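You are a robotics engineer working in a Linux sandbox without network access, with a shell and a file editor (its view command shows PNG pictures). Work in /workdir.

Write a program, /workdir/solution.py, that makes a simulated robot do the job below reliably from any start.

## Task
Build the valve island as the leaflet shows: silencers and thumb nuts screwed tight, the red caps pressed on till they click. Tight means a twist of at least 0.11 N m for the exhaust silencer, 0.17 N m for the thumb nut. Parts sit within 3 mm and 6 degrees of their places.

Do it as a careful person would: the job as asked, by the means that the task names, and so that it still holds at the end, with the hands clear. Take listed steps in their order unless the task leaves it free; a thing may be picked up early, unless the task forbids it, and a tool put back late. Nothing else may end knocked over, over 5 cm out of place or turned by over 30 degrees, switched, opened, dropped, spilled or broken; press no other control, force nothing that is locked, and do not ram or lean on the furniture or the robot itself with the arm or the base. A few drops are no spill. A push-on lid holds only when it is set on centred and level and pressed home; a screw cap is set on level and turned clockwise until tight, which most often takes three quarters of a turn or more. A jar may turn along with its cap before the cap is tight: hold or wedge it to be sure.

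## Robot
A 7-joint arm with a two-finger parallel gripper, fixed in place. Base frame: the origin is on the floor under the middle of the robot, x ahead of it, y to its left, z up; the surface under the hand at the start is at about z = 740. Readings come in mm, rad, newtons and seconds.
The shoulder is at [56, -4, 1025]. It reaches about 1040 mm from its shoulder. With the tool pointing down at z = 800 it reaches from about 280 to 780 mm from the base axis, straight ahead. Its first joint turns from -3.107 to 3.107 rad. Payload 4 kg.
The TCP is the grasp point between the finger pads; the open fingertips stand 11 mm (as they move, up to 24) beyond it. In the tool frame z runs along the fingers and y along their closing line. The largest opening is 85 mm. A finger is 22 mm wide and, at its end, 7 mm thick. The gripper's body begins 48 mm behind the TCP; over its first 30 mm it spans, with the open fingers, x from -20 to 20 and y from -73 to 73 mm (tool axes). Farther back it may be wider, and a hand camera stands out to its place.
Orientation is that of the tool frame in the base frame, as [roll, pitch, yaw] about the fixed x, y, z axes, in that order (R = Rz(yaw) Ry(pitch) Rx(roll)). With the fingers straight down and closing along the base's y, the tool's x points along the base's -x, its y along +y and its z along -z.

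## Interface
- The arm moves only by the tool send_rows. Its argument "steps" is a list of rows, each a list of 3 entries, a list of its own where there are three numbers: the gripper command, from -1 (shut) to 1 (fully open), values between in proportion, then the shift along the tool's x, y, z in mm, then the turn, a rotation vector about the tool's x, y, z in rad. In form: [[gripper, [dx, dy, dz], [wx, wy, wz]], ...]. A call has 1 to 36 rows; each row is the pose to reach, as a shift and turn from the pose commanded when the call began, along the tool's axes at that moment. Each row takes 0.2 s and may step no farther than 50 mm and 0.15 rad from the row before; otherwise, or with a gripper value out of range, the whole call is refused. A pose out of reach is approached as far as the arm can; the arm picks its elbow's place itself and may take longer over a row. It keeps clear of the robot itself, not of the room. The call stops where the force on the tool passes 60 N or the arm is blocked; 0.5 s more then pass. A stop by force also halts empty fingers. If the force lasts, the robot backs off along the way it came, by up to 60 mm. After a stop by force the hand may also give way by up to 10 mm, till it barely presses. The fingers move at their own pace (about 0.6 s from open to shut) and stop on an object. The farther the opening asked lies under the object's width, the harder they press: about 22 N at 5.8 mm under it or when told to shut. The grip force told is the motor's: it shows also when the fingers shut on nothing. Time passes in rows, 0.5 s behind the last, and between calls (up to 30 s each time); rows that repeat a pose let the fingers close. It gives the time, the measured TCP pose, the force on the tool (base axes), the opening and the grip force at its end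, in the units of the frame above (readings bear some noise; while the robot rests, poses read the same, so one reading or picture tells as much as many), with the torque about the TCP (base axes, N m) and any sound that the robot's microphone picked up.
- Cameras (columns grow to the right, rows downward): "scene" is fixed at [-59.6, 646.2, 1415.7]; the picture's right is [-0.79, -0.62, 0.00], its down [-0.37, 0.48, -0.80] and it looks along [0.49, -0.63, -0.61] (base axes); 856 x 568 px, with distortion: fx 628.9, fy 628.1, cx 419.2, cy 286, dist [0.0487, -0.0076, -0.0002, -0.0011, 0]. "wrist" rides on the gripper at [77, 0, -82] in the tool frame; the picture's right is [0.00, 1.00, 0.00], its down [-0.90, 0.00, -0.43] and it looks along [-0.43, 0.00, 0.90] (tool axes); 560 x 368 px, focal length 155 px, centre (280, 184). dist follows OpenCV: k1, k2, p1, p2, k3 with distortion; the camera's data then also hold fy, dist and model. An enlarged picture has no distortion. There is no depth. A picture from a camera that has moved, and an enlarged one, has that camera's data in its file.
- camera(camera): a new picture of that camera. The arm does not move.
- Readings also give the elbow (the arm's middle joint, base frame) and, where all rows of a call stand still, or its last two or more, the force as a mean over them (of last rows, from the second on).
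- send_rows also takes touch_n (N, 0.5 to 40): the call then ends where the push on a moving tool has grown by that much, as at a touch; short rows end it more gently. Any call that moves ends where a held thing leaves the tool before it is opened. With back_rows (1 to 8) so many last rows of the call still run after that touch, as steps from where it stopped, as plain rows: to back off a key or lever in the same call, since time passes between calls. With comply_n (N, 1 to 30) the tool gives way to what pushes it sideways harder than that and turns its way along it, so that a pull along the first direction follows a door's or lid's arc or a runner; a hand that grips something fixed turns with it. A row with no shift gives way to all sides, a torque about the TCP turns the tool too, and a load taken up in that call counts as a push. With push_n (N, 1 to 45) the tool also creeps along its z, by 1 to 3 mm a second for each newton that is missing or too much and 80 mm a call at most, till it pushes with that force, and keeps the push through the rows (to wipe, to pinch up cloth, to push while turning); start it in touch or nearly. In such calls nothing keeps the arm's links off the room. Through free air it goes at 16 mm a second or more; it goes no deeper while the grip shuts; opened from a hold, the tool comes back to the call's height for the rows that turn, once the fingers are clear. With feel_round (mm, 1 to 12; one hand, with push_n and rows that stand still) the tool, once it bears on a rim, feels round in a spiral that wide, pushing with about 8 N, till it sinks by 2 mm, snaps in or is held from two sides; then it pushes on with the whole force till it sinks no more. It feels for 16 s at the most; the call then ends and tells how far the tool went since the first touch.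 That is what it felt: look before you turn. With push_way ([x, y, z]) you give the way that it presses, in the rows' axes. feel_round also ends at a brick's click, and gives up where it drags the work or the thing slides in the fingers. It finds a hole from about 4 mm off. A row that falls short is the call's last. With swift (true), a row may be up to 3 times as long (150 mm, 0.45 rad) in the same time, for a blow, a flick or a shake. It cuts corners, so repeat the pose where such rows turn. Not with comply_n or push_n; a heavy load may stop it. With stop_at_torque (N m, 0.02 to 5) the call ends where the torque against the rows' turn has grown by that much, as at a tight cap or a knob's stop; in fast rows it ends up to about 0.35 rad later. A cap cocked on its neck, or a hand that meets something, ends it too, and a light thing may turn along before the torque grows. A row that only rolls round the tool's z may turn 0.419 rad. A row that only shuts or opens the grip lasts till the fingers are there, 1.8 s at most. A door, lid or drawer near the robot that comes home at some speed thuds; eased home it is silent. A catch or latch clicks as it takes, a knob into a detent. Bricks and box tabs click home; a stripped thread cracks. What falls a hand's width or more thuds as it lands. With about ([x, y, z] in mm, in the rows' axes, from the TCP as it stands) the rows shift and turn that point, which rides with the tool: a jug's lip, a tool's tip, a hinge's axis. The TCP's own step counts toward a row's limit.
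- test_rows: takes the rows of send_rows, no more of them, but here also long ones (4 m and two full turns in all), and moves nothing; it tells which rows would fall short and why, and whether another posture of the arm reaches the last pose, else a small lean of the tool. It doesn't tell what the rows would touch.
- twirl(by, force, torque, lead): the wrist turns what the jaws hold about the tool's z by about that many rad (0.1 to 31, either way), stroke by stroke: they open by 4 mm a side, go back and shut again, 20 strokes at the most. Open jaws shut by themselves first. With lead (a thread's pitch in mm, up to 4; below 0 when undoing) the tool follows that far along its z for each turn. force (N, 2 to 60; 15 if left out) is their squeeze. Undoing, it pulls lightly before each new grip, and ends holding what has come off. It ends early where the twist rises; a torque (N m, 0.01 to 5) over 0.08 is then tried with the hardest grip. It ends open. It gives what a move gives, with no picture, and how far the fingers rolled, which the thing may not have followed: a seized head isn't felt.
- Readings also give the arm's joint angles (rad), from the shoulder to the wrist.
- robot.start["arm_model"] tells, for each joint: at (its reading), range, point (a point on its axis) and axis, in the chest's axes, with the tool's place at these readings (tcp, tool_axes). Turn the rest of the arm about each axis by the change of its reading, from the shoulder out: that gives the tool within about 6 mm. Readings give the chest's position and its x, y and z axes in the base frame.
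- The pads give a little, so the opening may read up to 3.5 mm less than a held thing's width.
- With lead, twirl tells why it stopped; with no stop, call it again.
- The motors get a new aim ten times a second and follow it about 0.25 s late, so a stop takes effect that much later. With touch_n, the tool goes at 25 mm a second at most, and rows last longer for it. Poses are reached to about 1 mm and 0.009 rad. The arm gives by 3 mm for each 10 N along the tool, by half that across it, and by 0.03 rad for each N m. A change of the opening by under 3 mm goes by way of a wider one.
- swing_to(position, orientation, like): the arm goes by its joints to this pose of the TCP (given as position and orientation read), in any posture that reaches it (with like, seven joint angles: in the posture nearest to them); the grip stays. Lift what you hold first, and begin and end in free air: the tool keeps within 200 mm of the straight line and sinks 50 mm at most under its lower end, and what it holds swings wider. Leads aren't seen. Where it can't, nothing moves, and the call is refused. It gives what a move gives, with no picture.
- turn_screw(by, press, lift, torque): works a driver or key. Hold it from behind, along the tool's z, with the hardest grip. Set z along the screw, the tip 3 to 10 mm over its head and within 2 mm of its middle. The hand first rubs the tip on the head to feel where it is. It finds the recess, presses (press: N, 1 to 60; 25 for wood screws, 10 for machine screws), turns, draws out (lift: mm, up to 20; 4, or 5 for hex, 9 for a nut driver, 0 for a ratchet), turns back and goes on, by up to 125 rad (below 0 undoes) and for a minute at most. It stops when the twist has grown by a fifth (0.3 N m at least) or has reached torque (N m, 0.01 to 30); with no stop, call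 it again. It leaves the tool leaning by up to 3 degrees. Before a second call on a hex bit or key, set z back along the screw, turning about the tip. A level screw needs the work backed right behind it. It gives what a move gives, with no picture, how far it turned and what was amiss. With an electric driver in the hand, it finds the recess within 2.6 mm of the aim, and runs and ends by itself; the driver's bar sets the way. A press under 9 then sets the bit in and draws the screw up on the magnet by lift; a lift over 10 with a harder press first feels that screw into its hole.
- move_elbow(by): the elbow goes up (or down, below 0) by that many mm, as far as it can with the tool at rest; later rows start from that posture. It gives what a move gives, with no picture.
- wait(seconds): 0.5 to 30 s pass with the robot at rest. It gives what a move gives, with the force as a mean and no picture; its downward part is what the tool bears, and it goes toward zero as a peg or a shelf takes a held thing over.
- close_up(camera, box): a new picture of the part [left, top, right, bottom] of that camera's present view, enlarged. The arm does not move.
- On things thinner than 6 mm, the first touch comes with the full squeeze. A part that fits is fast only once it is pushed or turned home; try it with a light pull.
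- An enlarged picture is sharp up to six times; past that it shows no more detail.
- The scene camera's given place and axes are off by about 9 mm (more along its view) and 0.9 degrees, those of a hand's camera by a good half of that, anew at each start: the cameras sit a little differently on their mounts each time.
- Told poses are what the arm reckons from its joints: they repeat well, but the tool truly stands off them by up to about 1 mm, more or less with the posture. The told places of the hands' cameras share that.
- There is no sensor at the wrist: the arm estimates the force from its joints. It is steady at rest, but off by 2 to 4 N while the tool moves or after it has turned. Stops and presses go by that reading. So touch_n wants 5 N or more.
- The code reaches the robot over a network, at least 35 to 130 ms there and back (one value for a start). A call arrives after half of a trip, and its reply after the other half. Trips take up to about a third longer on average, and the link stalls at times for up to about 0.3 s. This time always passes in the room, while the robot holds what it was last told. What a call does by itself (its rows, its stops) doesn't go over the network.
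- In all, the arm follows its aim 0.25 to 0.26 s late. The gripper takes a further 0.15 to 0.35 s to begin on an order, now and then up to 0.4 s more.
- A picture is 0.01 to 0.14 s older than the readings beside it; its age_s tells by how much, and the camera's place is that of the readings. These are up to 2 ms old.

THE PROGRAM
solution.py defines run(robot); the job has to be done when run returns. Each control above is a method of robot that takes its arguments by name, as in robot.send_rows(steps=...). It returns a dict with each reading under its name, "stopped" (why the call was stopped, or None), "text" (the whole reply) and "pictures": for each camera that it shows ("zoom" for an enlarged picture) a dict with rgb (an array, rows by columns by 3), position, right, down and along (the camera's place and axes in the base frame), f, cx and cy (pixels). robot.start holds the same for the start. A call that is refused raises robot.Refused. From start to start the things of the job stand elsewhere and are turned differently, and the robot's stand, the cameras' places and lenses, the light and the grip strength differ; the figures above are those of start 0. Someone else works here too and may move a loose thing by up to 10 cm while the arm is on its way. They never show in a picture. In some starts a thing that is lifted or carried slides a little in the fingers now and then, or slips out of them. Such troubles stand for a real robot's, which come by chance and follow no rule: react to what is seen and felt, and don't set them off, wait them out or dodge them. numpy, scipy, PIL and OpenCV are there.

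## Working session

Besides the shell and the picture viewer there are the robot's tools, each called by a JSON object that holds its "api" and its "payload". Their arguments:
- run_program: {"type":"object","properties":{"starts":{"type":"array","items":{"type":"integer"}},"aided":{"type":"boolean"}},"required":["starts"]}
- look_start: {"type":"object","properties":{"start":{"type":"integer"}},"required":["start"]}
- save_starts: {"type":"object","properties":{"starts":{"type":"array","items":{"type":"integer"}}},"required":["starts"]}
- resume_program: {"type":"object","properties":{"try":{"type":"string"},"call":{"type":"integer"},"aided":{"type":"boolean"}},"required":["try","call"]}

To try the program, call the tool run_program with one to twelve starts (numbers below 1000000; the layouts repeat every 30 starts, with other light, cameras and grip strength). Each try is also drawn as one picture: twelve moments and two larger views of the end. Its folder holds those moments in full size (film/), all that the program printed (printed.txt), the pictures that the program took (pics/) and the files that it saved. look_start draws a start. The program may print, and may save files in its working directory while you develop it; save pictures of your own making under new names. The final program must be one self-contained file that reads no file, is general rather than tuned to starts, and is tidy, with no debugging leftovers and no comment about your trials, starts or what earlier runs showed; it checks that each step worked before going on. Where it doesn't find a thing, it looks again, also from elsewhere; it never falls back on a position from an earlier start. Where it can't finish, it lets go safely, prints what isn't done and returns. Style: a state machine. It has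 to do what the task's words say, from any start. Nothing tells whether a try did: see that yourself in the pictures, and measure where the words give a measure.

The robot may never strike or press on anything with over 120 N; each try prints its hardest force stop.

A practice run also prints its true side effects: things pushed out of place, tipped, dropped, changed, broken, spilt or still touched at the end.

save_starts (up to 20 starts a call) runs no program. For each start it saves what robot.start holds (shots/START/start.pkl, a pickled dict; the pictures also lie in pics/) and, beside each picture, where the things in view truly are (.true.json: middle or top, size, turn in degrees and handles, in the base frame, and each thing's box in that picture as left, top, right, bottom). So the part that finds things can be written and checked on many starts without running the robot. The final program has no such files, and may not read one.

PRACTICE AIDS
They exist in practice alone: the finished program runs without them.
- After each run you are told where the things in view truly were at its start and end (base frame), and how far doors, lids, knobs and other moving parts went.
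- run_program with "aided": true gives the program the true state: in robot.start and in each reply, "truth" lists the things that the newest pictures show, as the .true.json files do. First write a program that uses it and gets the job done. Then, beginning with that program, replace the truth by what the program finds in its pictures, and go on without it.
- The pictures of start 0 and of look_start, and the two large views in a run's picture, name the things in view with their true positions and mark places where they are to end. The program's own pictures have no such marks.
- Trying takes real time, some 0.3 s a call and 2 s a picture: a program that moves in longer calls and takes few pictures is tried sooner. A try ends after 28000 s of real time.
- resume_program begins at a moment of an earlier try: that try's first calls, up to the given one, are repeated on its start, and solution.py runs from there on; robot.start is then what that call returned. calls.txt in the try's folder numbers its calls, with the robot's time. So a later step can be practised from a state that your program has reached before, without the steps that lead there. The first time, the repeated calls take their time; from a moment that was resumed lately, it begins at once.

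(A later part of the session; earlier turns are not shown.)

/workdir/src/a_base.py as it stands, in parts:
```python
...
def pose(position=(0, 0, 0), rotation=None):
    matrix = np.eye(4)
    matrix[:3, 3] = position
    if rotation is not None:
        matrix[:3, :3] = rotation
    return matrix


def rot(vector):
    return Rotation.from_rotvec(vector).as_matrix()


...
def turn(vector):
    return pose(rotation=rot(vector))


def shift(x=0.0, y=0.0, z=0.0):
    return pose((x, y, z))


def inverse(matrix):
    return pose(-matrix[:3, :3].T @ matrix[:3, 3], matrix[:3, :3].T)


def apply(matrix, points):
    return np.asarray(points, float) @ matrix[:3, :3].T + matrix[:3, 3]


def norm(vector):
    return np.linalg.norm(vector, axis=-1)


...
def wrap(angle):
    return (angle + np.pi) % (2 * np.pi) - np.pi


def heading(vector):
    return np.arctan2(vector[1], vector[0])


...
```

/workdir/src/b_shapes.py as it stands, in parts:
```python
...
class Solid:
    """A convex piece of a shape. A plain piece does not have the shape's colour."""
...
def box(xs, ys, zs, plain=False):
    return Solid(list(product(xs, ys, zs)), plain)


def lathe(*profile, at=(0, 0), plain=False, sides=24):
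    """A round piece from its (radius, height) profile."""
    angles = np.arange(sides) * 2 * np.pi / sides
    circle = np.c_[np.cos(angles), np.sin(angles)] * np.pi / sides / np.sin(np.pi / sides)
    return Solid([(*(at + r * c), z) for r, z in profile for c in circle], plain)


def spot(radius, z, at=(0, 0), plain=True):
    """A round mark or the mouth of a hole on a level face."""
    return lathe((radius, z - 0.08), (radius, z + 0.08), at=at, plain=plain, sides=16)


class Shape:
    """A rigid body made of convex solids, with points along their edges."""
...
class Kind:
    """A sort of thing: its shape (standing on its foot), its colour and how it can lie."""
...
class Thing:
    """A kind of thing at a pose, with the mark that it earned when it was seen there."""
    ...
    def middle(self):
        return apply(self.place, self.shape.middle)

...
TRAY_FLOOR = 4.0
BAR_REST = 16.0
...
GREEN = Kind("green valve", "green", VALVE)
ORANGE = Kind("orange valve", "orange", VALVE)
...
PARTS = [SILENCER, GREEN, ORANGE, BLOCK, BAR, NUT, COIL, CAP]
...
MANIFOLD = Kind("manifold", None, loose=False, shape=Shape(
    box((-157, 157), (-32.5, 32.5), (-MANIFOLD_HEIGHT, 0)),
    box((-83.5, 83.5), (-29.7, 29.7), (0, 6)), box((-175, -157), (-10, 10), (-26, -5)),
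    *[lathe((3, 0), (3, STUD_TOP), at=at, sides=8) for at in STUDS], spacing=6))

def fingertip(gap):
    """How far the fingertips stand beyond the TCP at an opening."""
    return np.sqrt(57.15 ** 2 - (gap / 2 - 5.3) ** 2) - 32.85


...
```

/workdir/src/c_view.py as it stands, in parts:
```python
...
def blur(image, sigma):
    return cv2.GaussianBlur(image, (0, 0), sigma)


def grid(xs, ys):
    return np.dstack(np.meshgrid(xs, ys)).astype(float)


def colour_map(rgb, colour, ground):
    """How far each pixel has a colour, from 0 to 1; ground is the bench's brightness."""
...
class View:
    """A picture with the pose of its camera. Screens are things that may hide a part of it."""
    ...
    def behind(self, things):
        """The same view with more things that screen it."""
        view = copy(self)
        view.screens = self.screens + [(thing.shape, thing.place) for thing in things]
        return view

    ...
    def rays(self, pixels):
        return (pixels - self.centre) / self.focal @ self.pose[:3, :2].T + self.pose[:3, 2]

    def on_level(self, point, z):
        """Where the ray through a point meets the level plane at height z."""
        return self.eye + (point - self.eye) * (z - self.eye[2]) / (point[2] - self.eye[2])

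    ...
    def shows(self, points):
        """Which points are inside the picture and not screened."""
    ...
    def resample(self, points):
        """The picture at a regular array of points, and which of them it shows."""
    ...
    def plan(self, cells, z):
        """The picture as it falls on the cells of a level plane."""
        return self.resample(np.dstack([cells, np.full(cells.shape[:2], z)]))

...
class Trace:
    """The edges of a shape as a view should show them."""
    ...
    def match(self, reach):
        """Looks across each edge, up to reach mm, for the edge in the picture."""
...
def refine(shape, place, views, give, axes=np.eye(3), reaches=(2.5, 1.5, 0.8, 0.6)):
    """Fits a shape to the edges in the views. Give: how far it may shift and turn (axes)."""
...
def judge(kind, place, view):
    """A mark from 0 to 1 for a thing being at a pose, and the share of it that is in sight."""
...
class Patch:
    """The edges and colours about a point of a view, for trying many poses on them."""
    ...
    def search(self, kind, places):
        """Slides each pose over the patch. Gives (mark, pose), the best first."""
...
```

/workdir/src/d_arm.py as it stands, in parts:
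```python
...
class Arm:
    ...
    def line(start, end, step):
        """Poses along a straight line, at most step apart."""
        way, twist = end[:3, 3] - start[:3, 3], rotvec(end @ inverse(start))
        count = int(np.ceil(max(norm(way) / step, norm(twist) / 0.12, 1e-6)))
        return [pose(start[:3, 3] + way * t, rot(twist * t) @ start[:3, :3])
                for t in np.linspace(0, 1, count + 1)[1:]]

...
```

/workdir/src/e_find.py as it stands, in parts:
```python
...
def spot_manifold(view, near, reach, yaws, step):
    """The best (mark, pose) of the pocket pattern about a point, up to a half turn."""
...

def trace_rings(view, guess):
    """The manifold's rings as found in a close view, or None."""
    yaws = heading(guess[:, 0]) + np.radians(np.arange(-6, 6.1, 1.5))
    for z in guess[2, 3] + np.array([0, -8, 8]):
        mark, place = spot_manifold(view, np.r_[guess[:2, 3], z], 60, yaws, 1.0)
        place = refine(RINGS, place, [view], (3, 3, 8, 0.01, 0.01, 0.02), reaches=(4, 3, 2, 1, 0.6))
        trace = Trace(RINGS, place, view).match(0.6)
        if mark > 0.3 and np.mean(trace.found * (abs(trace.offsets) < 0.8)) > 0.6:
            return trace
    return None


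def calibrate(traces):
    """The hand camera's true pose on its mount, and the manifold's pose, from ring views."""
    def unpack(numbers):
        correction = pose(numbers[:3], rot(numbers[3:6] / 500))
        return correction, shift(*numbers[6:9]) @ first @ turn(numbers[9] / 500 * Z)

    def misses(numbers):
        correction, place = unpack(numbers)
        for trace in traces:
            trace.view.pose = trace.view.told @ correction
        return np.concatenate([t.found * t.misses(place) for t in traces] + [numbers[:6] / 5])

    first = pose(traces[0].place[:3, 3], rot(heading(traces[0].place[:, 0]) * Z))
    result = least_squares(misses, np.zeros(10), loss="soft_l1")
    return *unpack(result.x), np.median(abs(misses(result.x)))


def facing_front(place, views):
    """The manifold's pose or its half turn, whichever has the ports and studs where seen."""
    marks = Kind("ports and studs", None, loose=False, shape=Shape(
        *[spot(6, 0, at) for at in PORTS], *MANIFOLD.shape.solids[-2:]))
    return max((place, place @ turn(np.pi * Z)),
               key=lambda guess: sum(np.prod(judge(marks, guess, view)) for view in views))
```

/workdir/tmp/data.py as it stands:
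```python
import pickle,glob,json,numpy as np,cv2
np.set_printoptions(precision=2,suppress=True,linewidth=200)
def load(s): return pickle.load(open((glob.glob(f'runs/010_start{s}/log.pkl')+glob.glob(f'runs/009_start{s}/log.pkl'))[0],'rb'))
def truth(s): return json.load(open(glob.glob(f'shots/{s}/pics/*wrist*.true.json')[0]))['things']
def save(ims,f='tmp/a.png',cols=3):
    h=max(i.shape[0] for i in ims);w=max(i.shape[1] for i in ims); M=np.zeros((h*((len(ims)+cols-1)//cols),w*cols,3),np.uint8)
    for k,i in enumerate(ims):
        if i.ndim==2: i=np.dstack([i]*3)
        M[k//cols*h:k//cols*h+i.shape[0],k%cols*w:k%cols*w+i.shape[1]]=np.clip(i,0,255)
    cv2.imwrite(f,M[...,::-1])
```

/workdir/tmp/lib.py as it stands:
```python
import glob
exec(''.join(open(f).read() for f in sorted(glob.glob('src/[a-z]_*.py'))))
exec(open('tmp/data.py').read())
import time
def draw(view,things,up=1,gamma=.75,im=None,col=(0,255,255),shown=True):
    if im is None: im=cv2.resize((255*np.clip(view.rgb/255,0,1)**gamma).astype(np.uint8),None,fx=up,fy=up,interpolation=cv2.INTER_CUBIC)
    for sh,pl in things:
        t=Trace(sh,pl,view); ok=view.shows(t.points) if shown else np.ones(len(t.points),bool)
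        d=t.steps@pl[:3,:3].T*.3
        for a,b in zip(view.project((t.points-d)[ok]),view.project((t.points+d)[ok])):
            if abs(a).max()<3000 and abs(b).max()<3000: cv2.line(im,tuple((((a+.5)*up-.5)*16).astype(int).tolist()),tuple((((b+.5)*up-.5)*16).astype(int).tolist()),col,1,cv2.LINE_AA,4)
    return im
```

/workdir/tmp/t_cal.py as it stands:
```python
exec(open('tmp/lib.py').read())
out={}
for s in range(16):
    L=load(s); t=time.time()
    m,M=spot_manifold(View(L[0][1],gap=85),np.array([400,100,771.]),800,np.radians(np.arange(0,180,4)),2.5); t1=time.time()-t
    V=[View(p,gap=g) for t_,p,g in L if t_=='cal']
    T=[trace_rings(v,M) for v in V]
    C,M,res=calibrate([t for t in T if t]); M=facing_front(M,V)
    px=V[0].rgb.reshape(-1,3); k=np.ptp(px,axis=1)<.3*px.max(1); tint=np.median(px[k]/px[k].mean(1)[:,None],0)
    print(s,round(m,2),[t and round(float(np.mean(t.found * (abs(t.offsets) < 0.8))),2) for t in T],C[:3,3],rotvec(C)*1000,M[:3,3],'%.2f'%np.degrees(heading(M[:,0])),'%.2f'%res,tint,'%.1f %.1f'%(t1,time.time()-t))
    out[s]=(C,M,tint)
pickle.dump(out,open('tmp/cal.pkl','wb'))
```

```bash
cd /workdir; python - <<'E'
s=open('src/e_find.py').read()
i=s.index('def trace_rings'); j=s.index('def facing_front')
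s=s[:i]+'''def trace_rings(view, guess):
    """The manifold's rings as found in a close view, or None if not all of them are there."""
    yaws = heading(guess[:, 0]) + np.radians(np.arange(-6, 6.1, 1.5))
    for rise in (0, -8, 8):
        _, found = spot_manifold(view, guess[:3, 3] + rise * Z, 60, yaws, 1.0)
        for slip in (0, -35, 35, -70, 70):
            place = refine(RINGS, found @ shift(slip), [view], (3, 3, 8, 0.02, 0.02, 0.02),
                           reaches=(4, 3, 2, 1, 0.6))
            trace = Trace(RINGS, place, view).match(0.6)
            if np.mean(trace.found * (abs(trace.offsets) < 0.8)) > 0.9:
                return trace
    return None


def calibrate(traces):
    """The hand camera's true pose on its mount, the manifold's pose, and the miss in pixels.

    The arm's own pose is a little off in each view, so each view may give a little."""
    def small(numbers):
        return pose(numbers[:3], rot(numbers[3:6] / 400))

    def manifold(numbers):
        return shift(*numbers[6:9]) @ first @ turn(numbers[9] / 400 * Z)

    def misses(numbers):
        rows = [numbers[:6] / 5, numbers[10:] / 0.4]
        for trace, error in zip(traces, numbers[10:].reshape(-1, 6)):
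            view = copy(trace.view)
            view.pose = view.told @ small(numbers) @ small(error)
            rows.append(trace.found * trace.misses(manifold(numbers), view) / 0.4)
        return np.concatenate(rows)

    first = pose(traces[0].place[:3, 3], rot(heading(traces[0].place[:, 0]) * Z))
    numbers = least_squares(misses, np.zeros(10 + 6 * len(traces))).x
    return small(numbers), manifold(numbers), abs(numbers[10:]).max()


'''+s[j:]
s=s.replace("and the miss in pixels.","and the worst misfit.")
open('src/e_find.py','w').write(s)
E
cat >> tmp/t_cal.py <<'E'
for s in range(16):
    C,M,tint=out[s]; L=load(s)
    V=[View(p,C,tint) for t_,p,g in L if t_ in('cal','tile')]
    tip=fingertip(85); P=Shape(box((-11,11),(42.5,50),(tip-37.5,tip)),box((-11,11),(-50,-42.5),(tip-37.5,tip)))
    v=View(L[7][1],C,tint); r=inverse(v.tool)@refine(P,v.tool,[v],(1,1,1,0,0,0),v.tool[:3,:3],(3,2,1,.6))
    V=[View(p,C,tint,g) for t_,p,g in L if t_ in('cal',)]
    o=[]
    for at in PORTS:
        q=inverse(M)@refine(Shape(spot(6,0)),M@shift(*at),V,(1,1,0,0,0,0),M[:3,:3]); o.append(q[:2,3])
    for at in STUDS:
        q=inverse(M)@refine(Shape(lathe((3,2),(3,43),(2.3,44),sides=16)),M@shift(*at),V,(1,1,1,0,0,0),M[:3,:3]); o.append(q[:3,3])
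    print(s,r[:3,3],*o)
E
python tmp/t_cal.py
```

```text
0 0.55 [1.0, 1.0, 1.0, 1.0, 1.0] [ 2.94  0.79 -9.46] [-1.93  5.19  6.36] [ 465.69 -112.39  770.42] -89.89 0.19 [1.05 1.02 0.93] 1.4 3.2
1 0.82 [1.0, 1.0, 1.0, 1.0, 0.98] [-0.63  4.12  2.26] [-0.23  4.29  3.84] [514.27 354.65 770.86] -44.88 0.16 [1.08 1.01 0.91] 1.2 2.5
2 0.72 [0.97, 1.0, 1.0, 1.0, 0.96] [ 0.92  1.97 -2.36] [ -5.21 -10.71  -0.51] [408.23 320.03 770.37] -44.74 0.24 [1.05 1.02 0.93] 1.1 2.2
3 0.51 [1.0, 0.9, 1.0, 1.0, None] [-0.84  0.95 15.19] [13.03 -6.45  0.34] [443.99 284.87 770.71] -44.91 0.21 [1.1 1.  0.9] 1.1 4.4
4 0.69 [1.0, 1.0, 1.0, 1.0, 1.0] [ 1.35 -1.   -3.38] [-0.56 -6.55  1.85] [408.99 320.56 770.28] -45.31 0.23 [1.05 1.01 0.93] 1.0 2.1
5 0.64 [0.97, 1.0, 1.0, 1.0, 0.95] [ 3.91  3.42 -2.03] [ 4.57 -2.81  5.22] [ 465.67 -113.38  770.83] -89.95 0.45 [1.07 1.   0.93] 1.0 2.2
6 0.57 [1.0, 0.96, 1.0, 1.0, None] [-0.29  3.55 11.82] [ 7.45  0.8  -3.5 ] [480.19 249.57 770.6 ] -45.12 0.19 [1.08 1.01 0.92] 1.2 3.4
7 0.74 [1.0, 1.0, 1.0, 1.0, 1.0] [-2.36 -2.86 -6.73] [18.69  0.56 -2.23] [479.84 318.79 770.85] -45.11 0.16 [1.03 1.01 0.95] 1.3 2.7
8 0.54 [0.97, 1.0, 1.0, 1.0, None] [-2.99 -1.26  8.76] [-5.05 -5.44 -2.47] [480.17 319.83 770.14] -45.07 0.21 [1.06 1.01 0.93] 1.3 3.5
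9 0.65 [1.0, 1.0, 1.0, 1.0, 0.95] [-2.29  3.98 -0.41] [-7.97  1.64 -0.7 ] [515.39 -13.43 769.92] -89.84 0.16 [1.07 1.   0.92] 1.2 2.3
10 0.6 [1.0, 1.0, 1.0, 1.0, 1.0] [ 0.5  -5.38  4.72] [ 3.54 -6.02  3.43] [373.94 354.04 770.71] -45.18 0.23 [1.01 1.01 0.98] 1.4 2.9
11 0.67 [1.0, 1.0, 1.0, 1.0, None] [-4.66  1.46  7.02] [-3.06 -4.39 -0.24] [464.81 -13.09 771.08] -89.99 0.16 [1.06 1.02 0.92] 1.4 3.8
12 0.5 [1.0, 1.0, 1.0, 1.0, 1.0] [ 0.78 -2.15 10.81] [-3.23 -3.78  2.77] [549.92 319.33 770.77] -44.94 0.21 [1.   0.99 1.  ] 1.4 3.3
13 0.76 [1.0, 1.0, 1.0, 1.0, 1.0] [1.87 1.94 0.02] [ 1.52  2.87 -1.15] [372.64 355.47 770.17] -44.91 0.13 [1.03 1.   0.97] 1.4 2.8
14 0.62 [1.0, 1.0, 1.0, 1.0, 1.0] [-2.5 -2.9 -2.9] [-1.22  3.47 -0.06] [444.07 284.09 771.28] -44.93 0.31 [1.02 1.01 0.97] 1.4 2.8
15 0.32 [1.0, 1.0, 1.0, 1.0, None] [-0.44  1.27  1.89] [-12.23 -11.29   2.65] [443.73 426.83 770.  ] -44.69 0.16 [1.05 1.   0.95] 1.3 3.3
0 [-0.25 -0.07  0.91] [-140.39    8.01] [139.85   7.96] [-100.98  -13.98   -0.53] [100.84 -14.05  -0.32]
1 [-0.47  0.07  1.36] [-140.13    8.04] [140.08   7.71] [-100.77  -13.91    0.22] [100.65 -13.84   0.09]
2 [-0.24  0.06  1.  ] [-140.12    8.12] [140.43   8.2 ] [-100.98  -13.94   -0.69] [100.94 -13.98   0.11]
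3 [-0.62 -0.04  1.16] [-140.18    7.94] [139.58   8.11] [-101.19  -14.08   -0.92] [100.62 -13.94   0.04]
4 [-0.62 -0.34  0.04] [-140.09    7.93] [139.94   8.03] [-100.93  -13.99   -0.17] [100.97 -14.07  -0.15]
5 [-0.24  0.05  1.02] [-139.79    7.86] [140.07   7.96] [-101.19  -14.07   -0.99] [100.84 -13.89   0.09]
6 [-0.04 -0.14  1.17] [-140.06    7.93] [139.76   8.01] [-101.1   -13.96   -0.66] [100.7  -14.13   0.04]
7 [-0.85 -0.13  1.13] [-139.87    7.72] [140.05   7.99] [-101.2   -14.25   -0.86] [100.92 -14.01   0.  ]
8 [-0.53 -0.19  1.47] [-140.3     8.09] [140.17   8.27] [-101.31  -14.04   -1.08] [101.02 -13.99  -0.13]
9 [-0.31  0.18  1.65] [-139.92    8.  ] [140.39   8.  ] [-100.83  -13.95   -0.32] [101.34 -14.08  -1.19]
10 [-0.04 -0.18  0.79] [-139.7     8.04] [140.42   8.03] [-101.03  -14.05   -0.29] [101.01 -14.02   0.14]
11 [-0.29 -0.24  0.39] [-139.97    7.94] [139.97   7.9 ] [-101.05  -14.02   -0.41] [101.08 -14.06  -0.4 ]
12 [-0.1   0.04  1.14] [-139.68    8.04] [139.59   8.14] [-101.45  -14.14   -1.08] [101.22 -14.04  -0.8 ]
13 [-0.29  0.07  1.57] [-140.11    8.05] [139.94   8.01] [-100.84  -13.92   -0.07] [100.88 -13.97  -0.2 ]
14 [-0.33 -0.02  0.74] [-140.11    7.84] [139.97   7.98] [-100.77  -13.87    0.12] [101.22 -14.18  -0.89]
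15 [-0.11  0.23  1.48] [-140.05    8.05] [140.01   8.01] [-100.97  -13.98   -0.39] [100.89 -14.02   0.03]
```

```bash
cd /workdir; python - <<'E'
exec(open('tmp/lib.py').read())
cal=pickle.load(open('tmp/cal.pkl','rb')); ims=[]
for s in (0,1,4,8,10,11,12,13):
    C,M,tint=cal[s]; L=load(s)
    cells=grid(np.arange(-720,720,1.8),np.arange(600,-260,-1.8)); P=apply(M,np.dstack([cells,0*cells[...,0]-31]))
    im=np.zeros(P.shape)
    for k in (0,7,13,10):
        v=View(L[k][1],C,tint,85); r,sh=v.resample(P); sh&=(im.sum(2)==0)|(norm(P-v.eye)<480); im[sh]=r[sh]
    im=np.clip(im,0,255).astype(np.uint8)
    for x in range(-700,701,100): cv2.line(im,(int((x+720)/1.8),0),(int((x+720)/1.8),8),(255,255,0)); cv2.putText(im,str(x),(int((x+720)/1.8),18),0,.33,(255,255,0))
    for y in range(-200,601,100): cv2.line(im,(0,int((600-y)/1.8)),(8,int((600-y)/1.8)),(255,255,0)); cv2.putText(im,str(y),(8,int((600-y)/1.8)),0,.33,(255,255,0))
    ims.append(im)
save(ims,cols=2)
E
```

```text
(no output)
```

View /workdir/tmp/a.png

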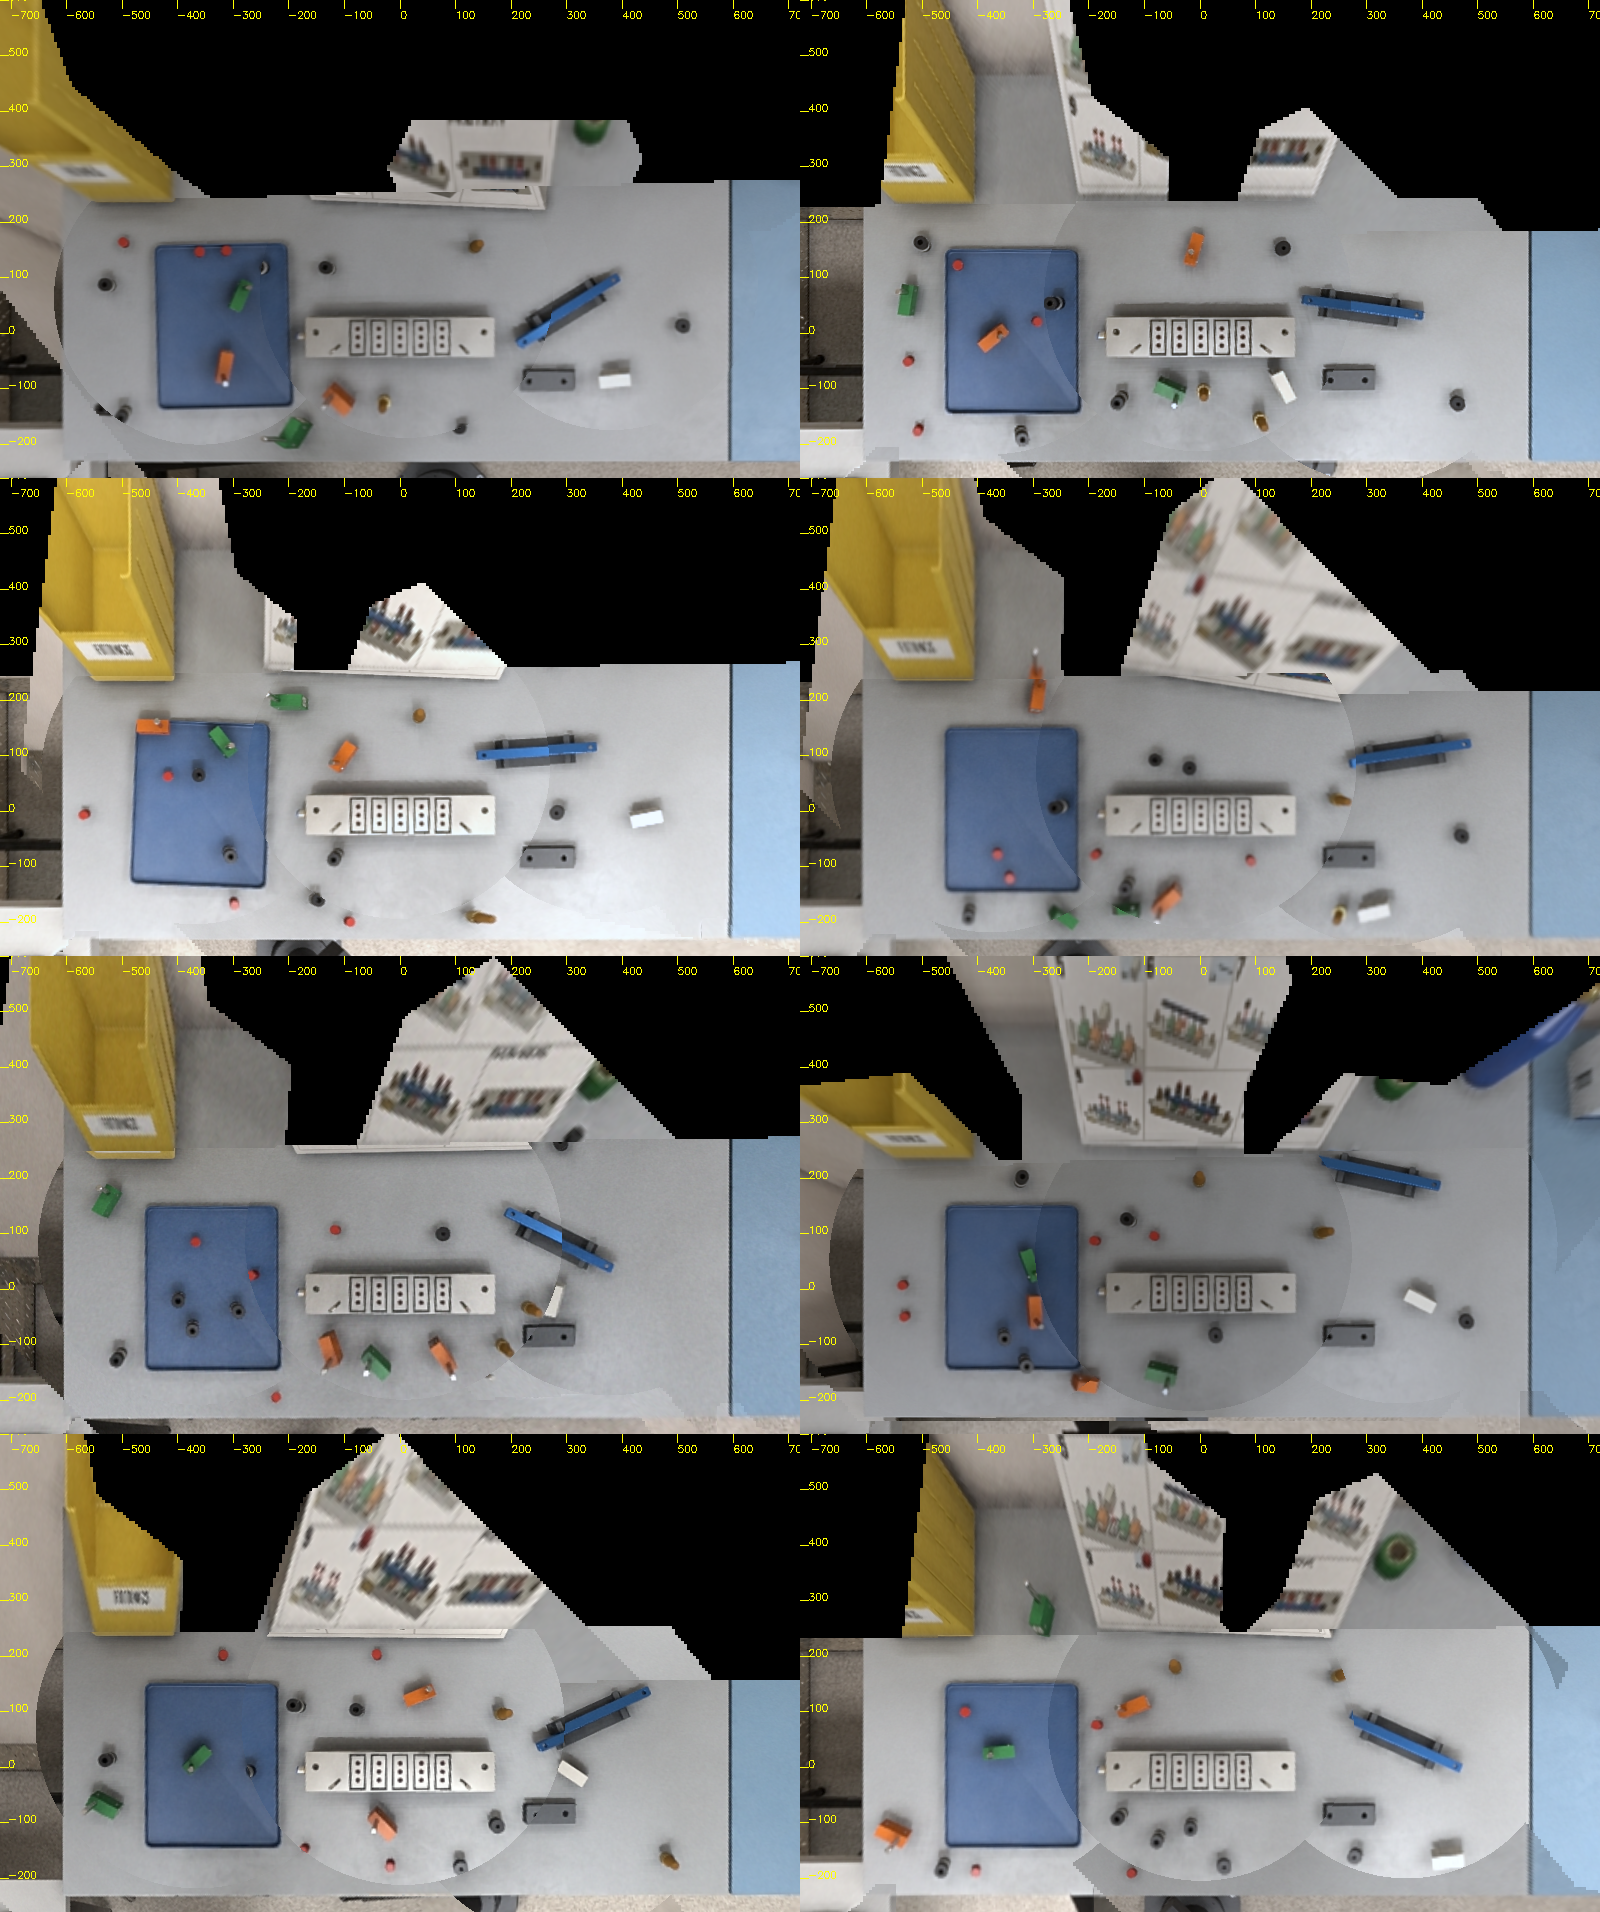

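```bash
cd /workdir; cat > tmp/t_sc.py <<'E'
exec(open('tmp/lib.py').read())
cal=pickle.load(open('tmp/cal.pkl','rb')); ims=[]
def leaf(w,h,a):
    return Shape(Solid([(x,y*np.cos(a)+t,y*np.sin(a)) for x in(-w/2,w/2) for y in (0,h) for t in (0,4)]),spacing=12)
LEAF=leaf(428,305,np.radians(58))
BIN=Shape(Solid([(x,y,z) for x in(-75,75) for y,z in((0,0),(0,60),(55,125),(230,125),(230,0))]),spacing=12)
TRAY=Shape(box((-120,120),(-150,150),(0,10)),spacing=12)
for s,lp in ((12,(-22,232,0)),(0,(45,234,-.04)),(4,(-32,246,-.04))):
    C,M,tint=cal[s]; L=load(s); B=M@shift(z=-31)
    th=[(LEAF,B@shift(lp[0],lp[1])@turn(lp[2]*Z)),(BIN,B@shift(-481,235)),(TRAY,B@shift(-339,2))]
    ims.append(draw(View(L[0][1],C,tint,85),th,up=1.5)); 
    v=View(L[1][1]); 
    R=refine(MANIFOLD.shape,M,[v],(5,5,0,0,0,0),reaches=(25,15,8,4)); v.pose=M@inverse(R)@v.pose
    ims.append(draw(v,th+[(MANIFOLD.shape,M)]))
save(ims,cols=2)
E
python tmp/t_sc.py
```

```text
(no output)
```

View /workdir/tmp/a.png

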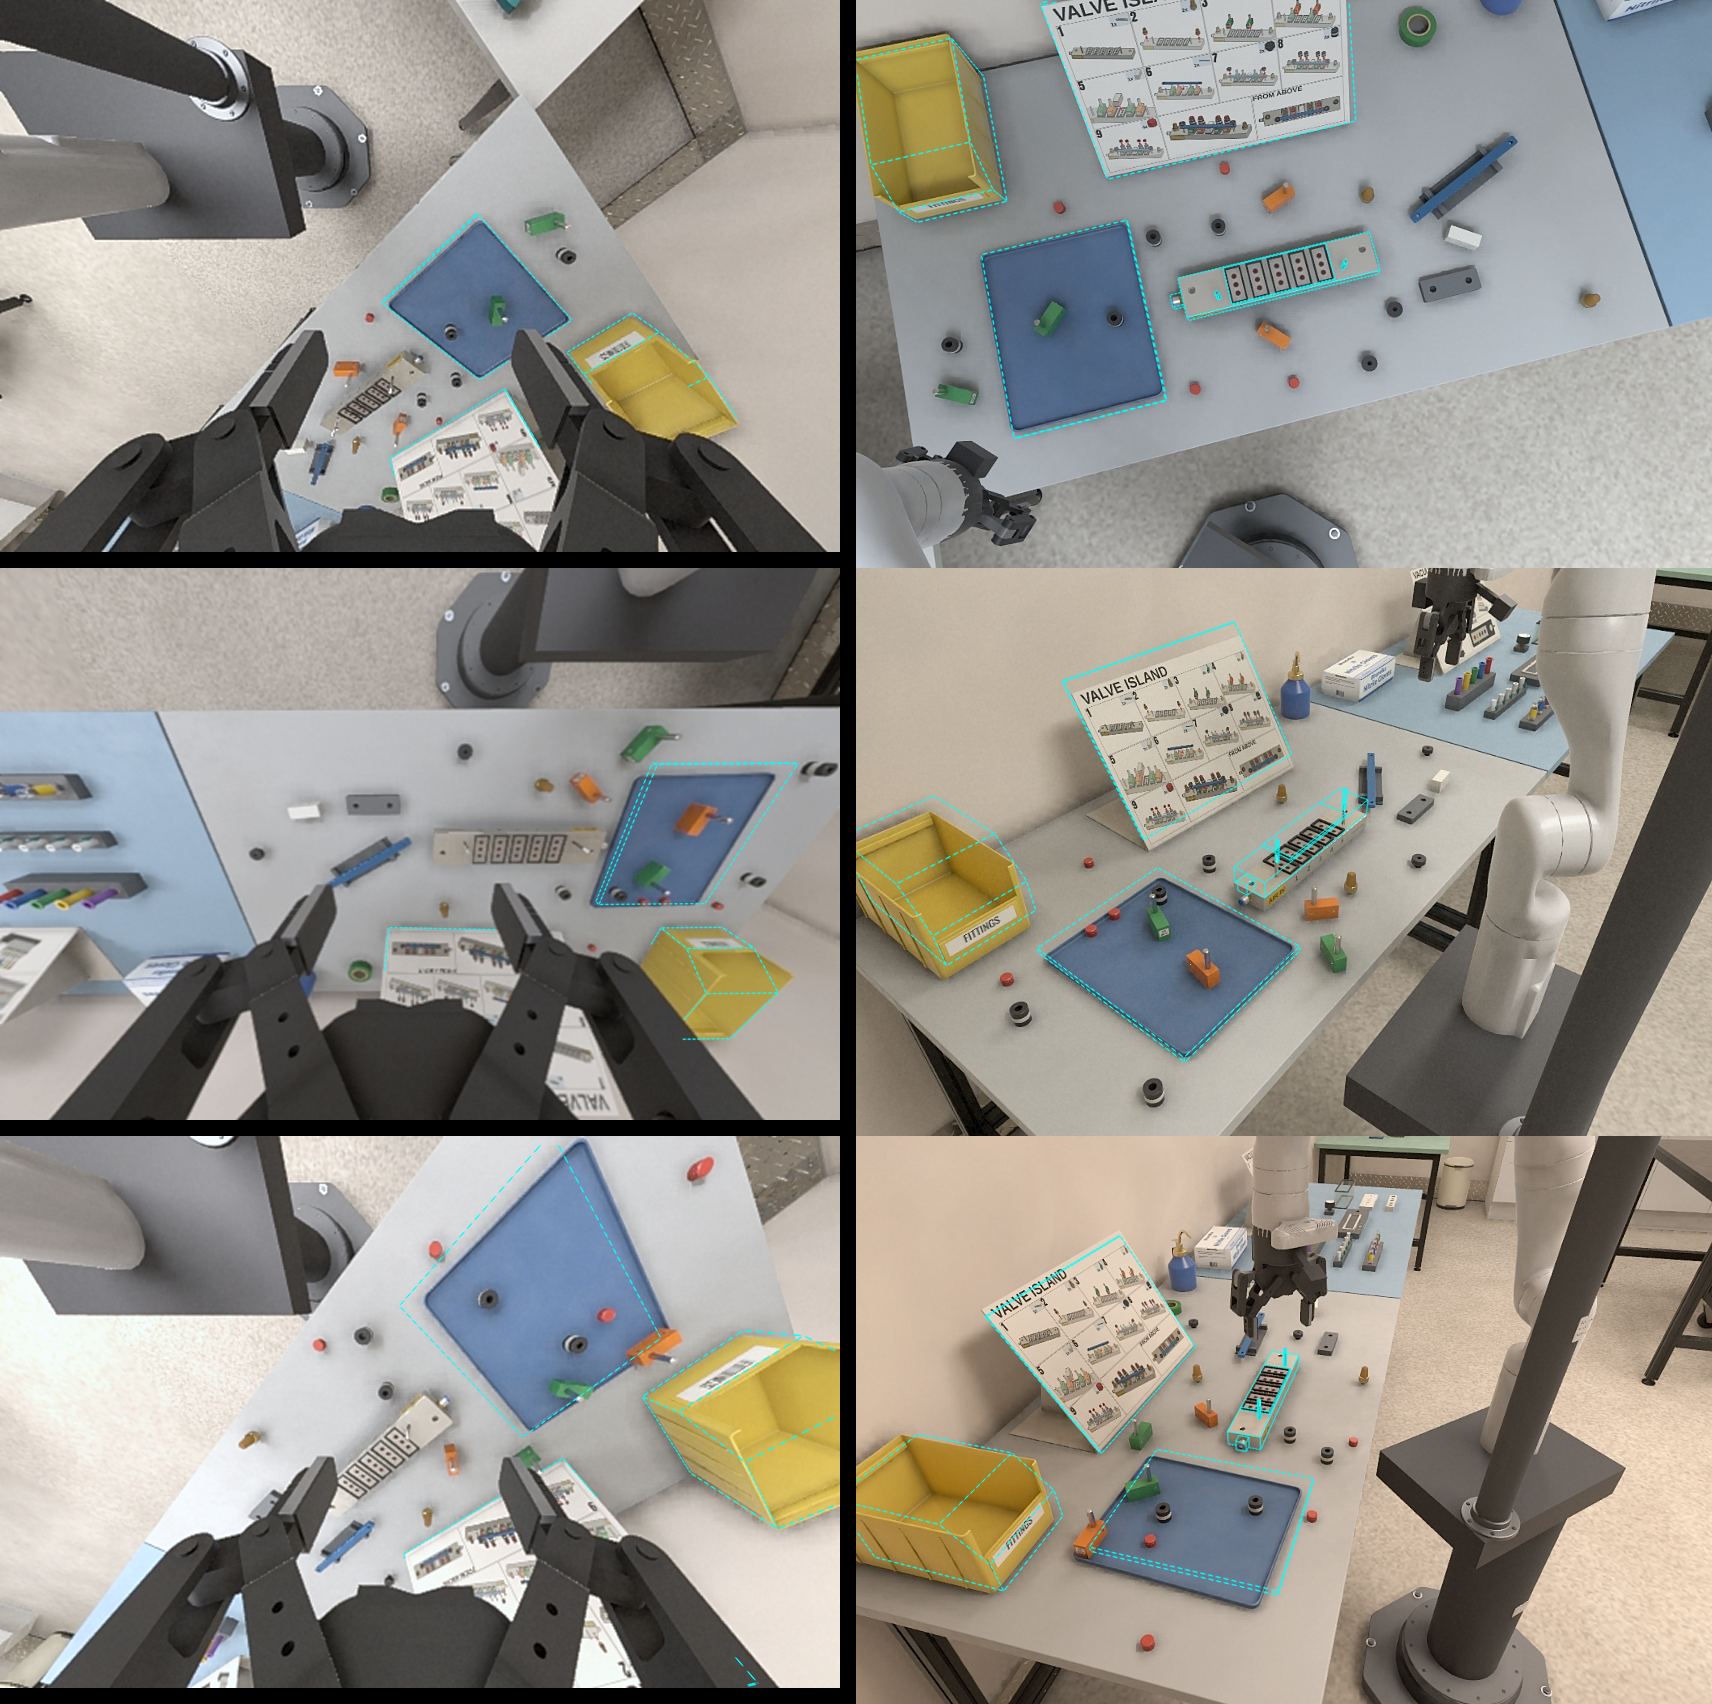

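```bash
cd /workdir; python - <<'E'
s=open('src/b_shapes.py').read()
s=s.replace('''

def fingertip(gap):''','''TRAY = Kind("tray", "blue", loose=False, twins=(Z,), shape=Shape(
    box((-120, 120), (-150, 150), (0, TRAY_FLOOR)),
    *[box((115 * s, 120 * s), (-150, 150), (0, 10)) for s in (-1, 1)],
    *[box((-120, 120), (145 * s, 150 * s), (0, 10)) for s in (-1, 1)], spacing=10))
BIN = Kind("bin", "yellow", loose=False, shape=Shape(Solid(
    [(x, y, z) for x in (-75, 75) for y, z in ((0, 0), (0, 60), (55, 125), (230, 125), (230, 0))]),
    spacing=10))
LEAFLET = Kind("leaflet", "bright", loose=False, shape=Shape(Solid(
    [(x, y, z) for x in (-214, 214) for y, z in ((0, 0), (4, 0), (162, 259), (166, 259))]),
    spacing=10))
HOLDER = Kind("holder", "dark", loose=False, twins=(Z,), shape=Shape(
    box((-47, 47), (-17.5, 17.5), (0, 12)), spacing=4))
REST = Kind("bar rest", "dark", loose=False, twins=(Z,), shape=Shape(
    box((-65, 65), (-22.5, 22.5), (0, 4)),
    *[box((50 * s, 60 * s), (-21, 21), (4, BAR_REST)) for s in (-1, 1)], spacing=4))


def fingertip(gap):''')
open('src/b_shapes.py','w').write(s)
E
cat >> src/e_find.py <<'E'
BLOB_SIZES = {"red": 5, "bronze": 7, "dark": 7, "green": 11, "orange": 11, "bright": 11}


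def blobs(view, middle, reach, colours):
    """The (colour, point) of each part-sized blob on the level plane about a point."""
    span = np.arange(-reach, reach, 2.0)
    cells = grid(span, span) + middle[:2]
    rgb, shown = view.plan(cells, middle[2])
    if not shown.any():
        return []
    value = np.where(shown, rgb.max(axis=2), np.median(rgb.max(axis=2)[shown]))
    ground = cv2.medianBlur(np.clip(value, 1, 255).astype(np.uint8), 45)
    found = []
    for colour in colours:
        layer = (colour_map(rgb, colour, ground) * shown).astype(np.float32)
        size = BLOB_SIZES[colour] / 2
        response = blur(layer, size) - blur(layer, 3 * size)
        peaks = (response > 0.16) & (response == cv2.dilate(response, np.ones((11, 11))))
        found += [(response[row, column], colour, np.r_[cells[row, column], middle[2]])
                  for row, column in np.argwhere(peaks)]
    return [blob[1:] for blob in sorted(found, key=lambda blob: -blob[0])]


def settle(kind, place, views, reaches=(2.5, 1.5, 0.8)):
    """Fits a thing that lies on a level surface, and marks the fit."""
    size = max(kind.shape.radius / 120, 1)
    place = refine(kind.shape, place, views, (3 * size, 3 * size, 0, 0, 0, 0.2), np.eye(3),
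                   size * np.array(reaches))
    return Thing(kind, place, marked(kind, place, views))


def marked(kind, place, views):
    """The mark over several views, the less for what is out of sight in them all."""
    marks, shares = np.array([judge(kind, place, view) for view in views]).T
    least = 0.6 if kind.loose else 0.3
    return marks @ shares / max(shares.sum(), 1e-6) * min(shares.max() / least, 1)


def identify(view, point, kinds, floor, slide=14):
    """The thing of one of the kinds, resting at height floor, that best explains a blob."""
    found = []
    for kind in kinds:
        patch = Patch(view, point, kind.shape.radius, slide)
        tops = []
        for rest in kind.rests:
            height = floor + apply(rest, kind.shape.middle)[2]
            if height < floor + 60:
                x, y, _ = view.on_level(point, height)
                tops += patch.search(kind, [shift(x, y, floor) @ turn(yaw * Z) @ rest
                                            for yaw in kind.yaws(rest)])[:2]
        tops.sort(key=lambda top: -top[0])
        found += [settle(kind, place, [view]) for mark, place in tops[:4]
                  if mark > max(0.75 * tops[0][0], 0.3)]
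    return max(found, key=lambda thing: thing.mark, default=None)


E
cat > tmp/t_det.py <<'E'
exec(open('tmp/lib.py').read())
import sys
cal=pickle.load(open('tmp/cal.pkl','rb')); ims=[]
NM={'green valve':'green air valve','orange valve':'orange air valve','silencer':'exhaust silencer','coil':'solenoid coil','red cap':'coil cap'}
for s in map(int,sys.argv[1:]):
    C,M,tint=cal[s]; L=load(s); TR=truth(s); zb=M[2,3]-31; t0=time.time(); print('start',s)
    for tag,p,g in L:
        if tag!='tile': continue
        v=View(p,C,tint,g).behind([Thing(MANIFOLD,M)]); mid=v.on_level(v.eye+v.rays(np.array([280.,184])),zb+12)
        th=[]; o=[]
        for col,pt in blobs(v,mid,380,BLOB_SIZES):
            m=apply(inverse(M),pt)
            if not(-610<m[0]<590 and -232<m[1]<225) or not v.behind(th).shows(np.array([[*v.on_level(pt,zb+1)]]))[0]: continue
            on=-460<m[0]<-218 and -150<m[1]<152
            r=identify(v,pt,[k for k in PARTS+[HOLDER,REST] if k.colour==col],zb+4*on)
            if r is None: continue
            d=[(norm(r.middle[:2]-t['centre'][:2]),t) for t in TR if t['name']==NM.get(r.kind.name,r.kind.name)]
            e,t=min(d,key=lambda a:a[0]) if d else (99,None)
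            o.append('%s %.2f%s%s'%(r.kind.name[:5],r.mark,'' if r.place[2,2]>.9 else 'L','(%.0f)'%e if e<15 else '?'))
            if e<15 and r.kind in(GREEN,ORANGE) and abs(wrap(heading(r.place[:,0])-np.radians(t['yaw'])))>.06: o[-1]+='YAW'
            if r.mark>.55: th.append(r)
        print('  ',', '.join(o))
        ims.append(draw(v,[(t.shape,t.place) for t in th]))
    print('  %.1fs'%(time.time()-t0))
save(ims[:12])
E
python tmp/t_det.py 0 3 4
```

```text
start 0
   coil 0.88(1), green 0.68(1), coil 0.91(0), silen 0.90?, green 0.89(1), bar r 0.36?, orang 0.68(1), orang 0.74L(1), coil 0.90(1), blank 0.32?, coil 0.64(2), coil 0.30?, blank 0.33?, thumb 0.35L?, blank 0.14L?, blank 0.21?, coil 0.30?, coil 0.24L?, holde 0.26?, thumb 0.32L?
   red c 0.94(1), red c 0.87(1), coil 0.90(1), red c 0.87(1), coil 0.91(1), coil 0.86(2), green 0.88(1), orang 0.67(0), blank 0.18L?, blank 0.17L?, thumb 0.40L?, coil 0.23L?, thumb 0.31L?, bar r 0.19?, thumb 0.57L?, holde 0.32?, blank 0.13?
   thumb 0.82?, orang 0.89(1), silen 0.83?, bar r 0.43?, coil 0.88(1), thumb 0.41L?, coil 0.56(1), blank 0.46?, thumb 0.28L?, green 0.68L(2)YAW, coil 0.28?, coil 0.26L?, thumb 0.42L?, holde 0.33?, thumb 0.36L?, thumb 0.42L?, thumb 0.42L?, coil 0.31L?, holde 0.34?, thumb 0.34L?, orang 0.50L?, thumb 0.29L?, coil 0.38L?
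   coil 0.88(1), silen 0.78(2), coil 0.80(1), bar r 0.41?, coil 0.39L?, holde 0.31?, holde 0.31?, holde 0.26?, bar r 0.28?, thumb 0.21L?, holde 0.35?, coil 0.37L?
   thumb 0.92(2), thumb 0.83?, thumb 0.33L?, thumb 0.31L?, blank 0.52(2), thumb 0.44L?, thumb 0.42L?, thumb 0.39?, coil 0.48?, coil 0.52?, coil 0.46?, thumb 0.43L?, thumb 0.51L?, blank 0.13?, thumb 0.43L?, holde 0.45?, holde 0.37?, holde 0.37?, thumb 0.39?, holde 0.38?, blank 0.24L?
   thumb 0.90(2), silen 0.79(2), coil 0.35L?, thumb 0.46L?, thumb 0.50L?, coil 0.48?, thumb 0.44L?, thumb 0.40L?, coil 0.50?, holde 0.35?, holde 0.40?, holde 0.40?, holde 0.40?, holde 0.40?, holde 0.40?, holde 0.40?, holde 0.39?, holde 0.40?, holde 0.40?, holde 0.39?, holde 0.39?, holde 0.39?, holde 0.40?, holde 0.40?, holde 0.40?, holde 0.40?, holde 0.40?, holde 0.40?, holde 0.40?, holde 0.39?, holde 0.39?, holde 0.39?, holde 0.39?, holde 0.39?, holde 0.39?, holde 0.39?, holde 0.39?, holde 0.39?, holde 0.39?, holde 0.39?, holde 0.39?, holde 0.39?, holde 0.39?, holde 0.39?, holde 0.39?
  14.7s
start 3
   red c 0.97(1), red c 0.88(0), red c 0.94(1), red c 0.97(1), coil 0.88(1), green 0.75(0), thumb 0.47L?, orang 0.90(1), coil 0.89(1), thumb 0.42L?, green 0.98(0), thumb 0.39L?, blank 0.41L?, thumb 0.40L?, thumb 0.23L?, thumb 0.42L?, thumb 0.38L?, bar r 0.19?, thumb 0.40L?, thumb 0.33L?, silen 0.32L?, holde 0.27?
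   coil 0.87(1), red c 0.94(1), green 0.98(1), thumb 0.38L?, coil 0.37L?, thumb 0.44L?, thumb 0.24L?, red c 0.60L(3)
   red c 0.97(1), thumb 0.58L?, coil 0.90(1), orang 0.84(0), silen 0.94(1), silen 0.71L?, coil 0.83(0), coil 0.35L?, thumb 0.68(1), coil 0.50L?, thumb 0.52L?, coil 0.49L?, bar r 0.37?, green 0.74(1), holde 0.34?, holde 0.31?, blank 0.23L?, thumb 0.35L?, thumb 0.40L?, holde 0.36?, thumb 0.31L?, thumb 0.30L?, thumb 0.42L?, holde 0.31?, thumb 0.43L?, thumb 0.34L?, orang 0.47(1)YAW, blank 0.38L?, thumb 0.22L?, blank 0.26?, thumb 0.43L?, thumb 0.38L?
   coil 0.91(1), silen 0.93(1), orang 0.90(1), blank 0.71(1), holde 0.32?, bar r 0.36?, holde 0.31?, holde 0.28?, coil 0.26L?, thumb 0.22L?
   silen 0.72L?, silen 0.88(0), thumb 0.75?, thumb 0.50L(13), bar r 0.35?, thumb 0.46L?, thumb 0.35?, thumb 0.34L?, thumb 0.38L?, thumb 0.52L?, thumb 0.59L?, thumb 0.59L?, holde 0.47?, thumb 0.36L?, thumb 0.28L?, thumb 0.35L?, thumb 0.44L?, thumb 0.46L?, holde 0.21?, holde 0.36?, holde 0.59?, holde 0.32?, holde 0.32?, holde 0.31?, holde 0.31?, holde 0.31?, thumb 0.32L?, thumb 0.32L?, holde 0.31?, holde 0.31?, thumb 0.32L?, thumb 0.31L?, holde 0.32?, holde 0.32?, holde 0.31?, holde 0.31?, holde 0.32?, thumb 0.31L?, holde 0.32?, holde 0.32?, holde 0.32?, thumb 0.32L?, holde 0.32?, holde 0.32?, holde 0.32?, holde 0.32?, holde 0.32?, holde 0.31?, holde 0.33?, holde 0.32?, holde 0.33?, holde 0.33?, holde 0.33?, holde 0.33?, holde 0.35?, holde 0.34?, holde 0.35?, thumb 0.41L?, thumb 0.42L?
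   silen 0.90(0), holde 0.47?, bar r 0.33?, thumb 0.42L?, thumb 0.50L?, blank 0.92(1), thumb 0.61L?, thumb 0.56L?, holde 0.49?, coil 0.24L?, coil 0.35L?, holde 0.27?, thumb 0.44L?, thumb 0.46L?, holde 0.36?, holde 0.46?
  19.0s
start 4
   red c 0.96(3), red c 0.97(3), red c 0.86(2), coil 0.93(2), coil 0.86(2), coil 0.84(2), orang 0.62L?, red c 0.87(3), coil 0.71(2), thumb 0.42L?, thumb 0.35L?, green 0.76(1), thumb 0.60L?, holde 0.33?, thumb 0.33L?, thumb 0.29L?, thumb 0.18L?
   red c 0.97(3), red c 0.89(2), coil 0.78(2), green 0.87(1), orang 0.82(2), orang 0.62L?, green 0.42(4)YAW, thumb 0.30L?, thumb 0.46L?, thumb 0.31L?, thumb 0.24L?, holde 0.23?, thumb 0.29L?, blank 0.18?
   thumb 0.82?, red c 0.96(4), coil 0.87(3), red c 0.88(3), coil 0.89(3), coil 0.79(2), orang 0.90(2), thumb 0.40L?, silen 0.85?, thumb 0.45L?, holde 0.80?, coil 0.42L?, thumb 0.32?, thumb 0.32L?, holde 0.69?, thumb 0.25L?, holde 0.30?, thumb 0.29L?, thumb 0.44L?, holde 0.40?, thumb 0.43L?, thumb 0.45L?, thumb 0.23L?, thumb 0.28L?
   thumb 0.80?, silen 0.85(2), orang 0.90(2), green 0.82(2), thumb 0.45L?, bar r 0.26?, thumb 0.48L?, thumb 0.45L?, holde 0.40?, thumb 0.29L?, thumb 0.34L?, thumb 0.33?, thumb 0.27L?, thumb 0.27L?
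   thumb 0.90?, silen 0.89?, coil 0.28L?, holde 0.43?, coil 0.37L?, blank 0.73(1), thumb 0.52L?, coil 0.37L?, holde 0.58?, thumb 0.35L?, thumb 0.50L?, holde 0.60?, thumb 0.34L?, thumb 0.43L?, holde 0.29?, coil 0.26?, holde 0.40?, holde 0.34?, holde 0.35?, holde 0.34?
   thumb 0.91?, coil 0.28L?, coil 0.38L?, blank 0.70(1), thumb 0.57L?, thumb 0.45L?, coil 0.47L?, coil 0.39L?, thumb 0.38L?, holde 0.36?, holde 0.30?, holde 0.35?, holde 0.34?, holde 0.35?, holde 0.36?
  12.5s
```

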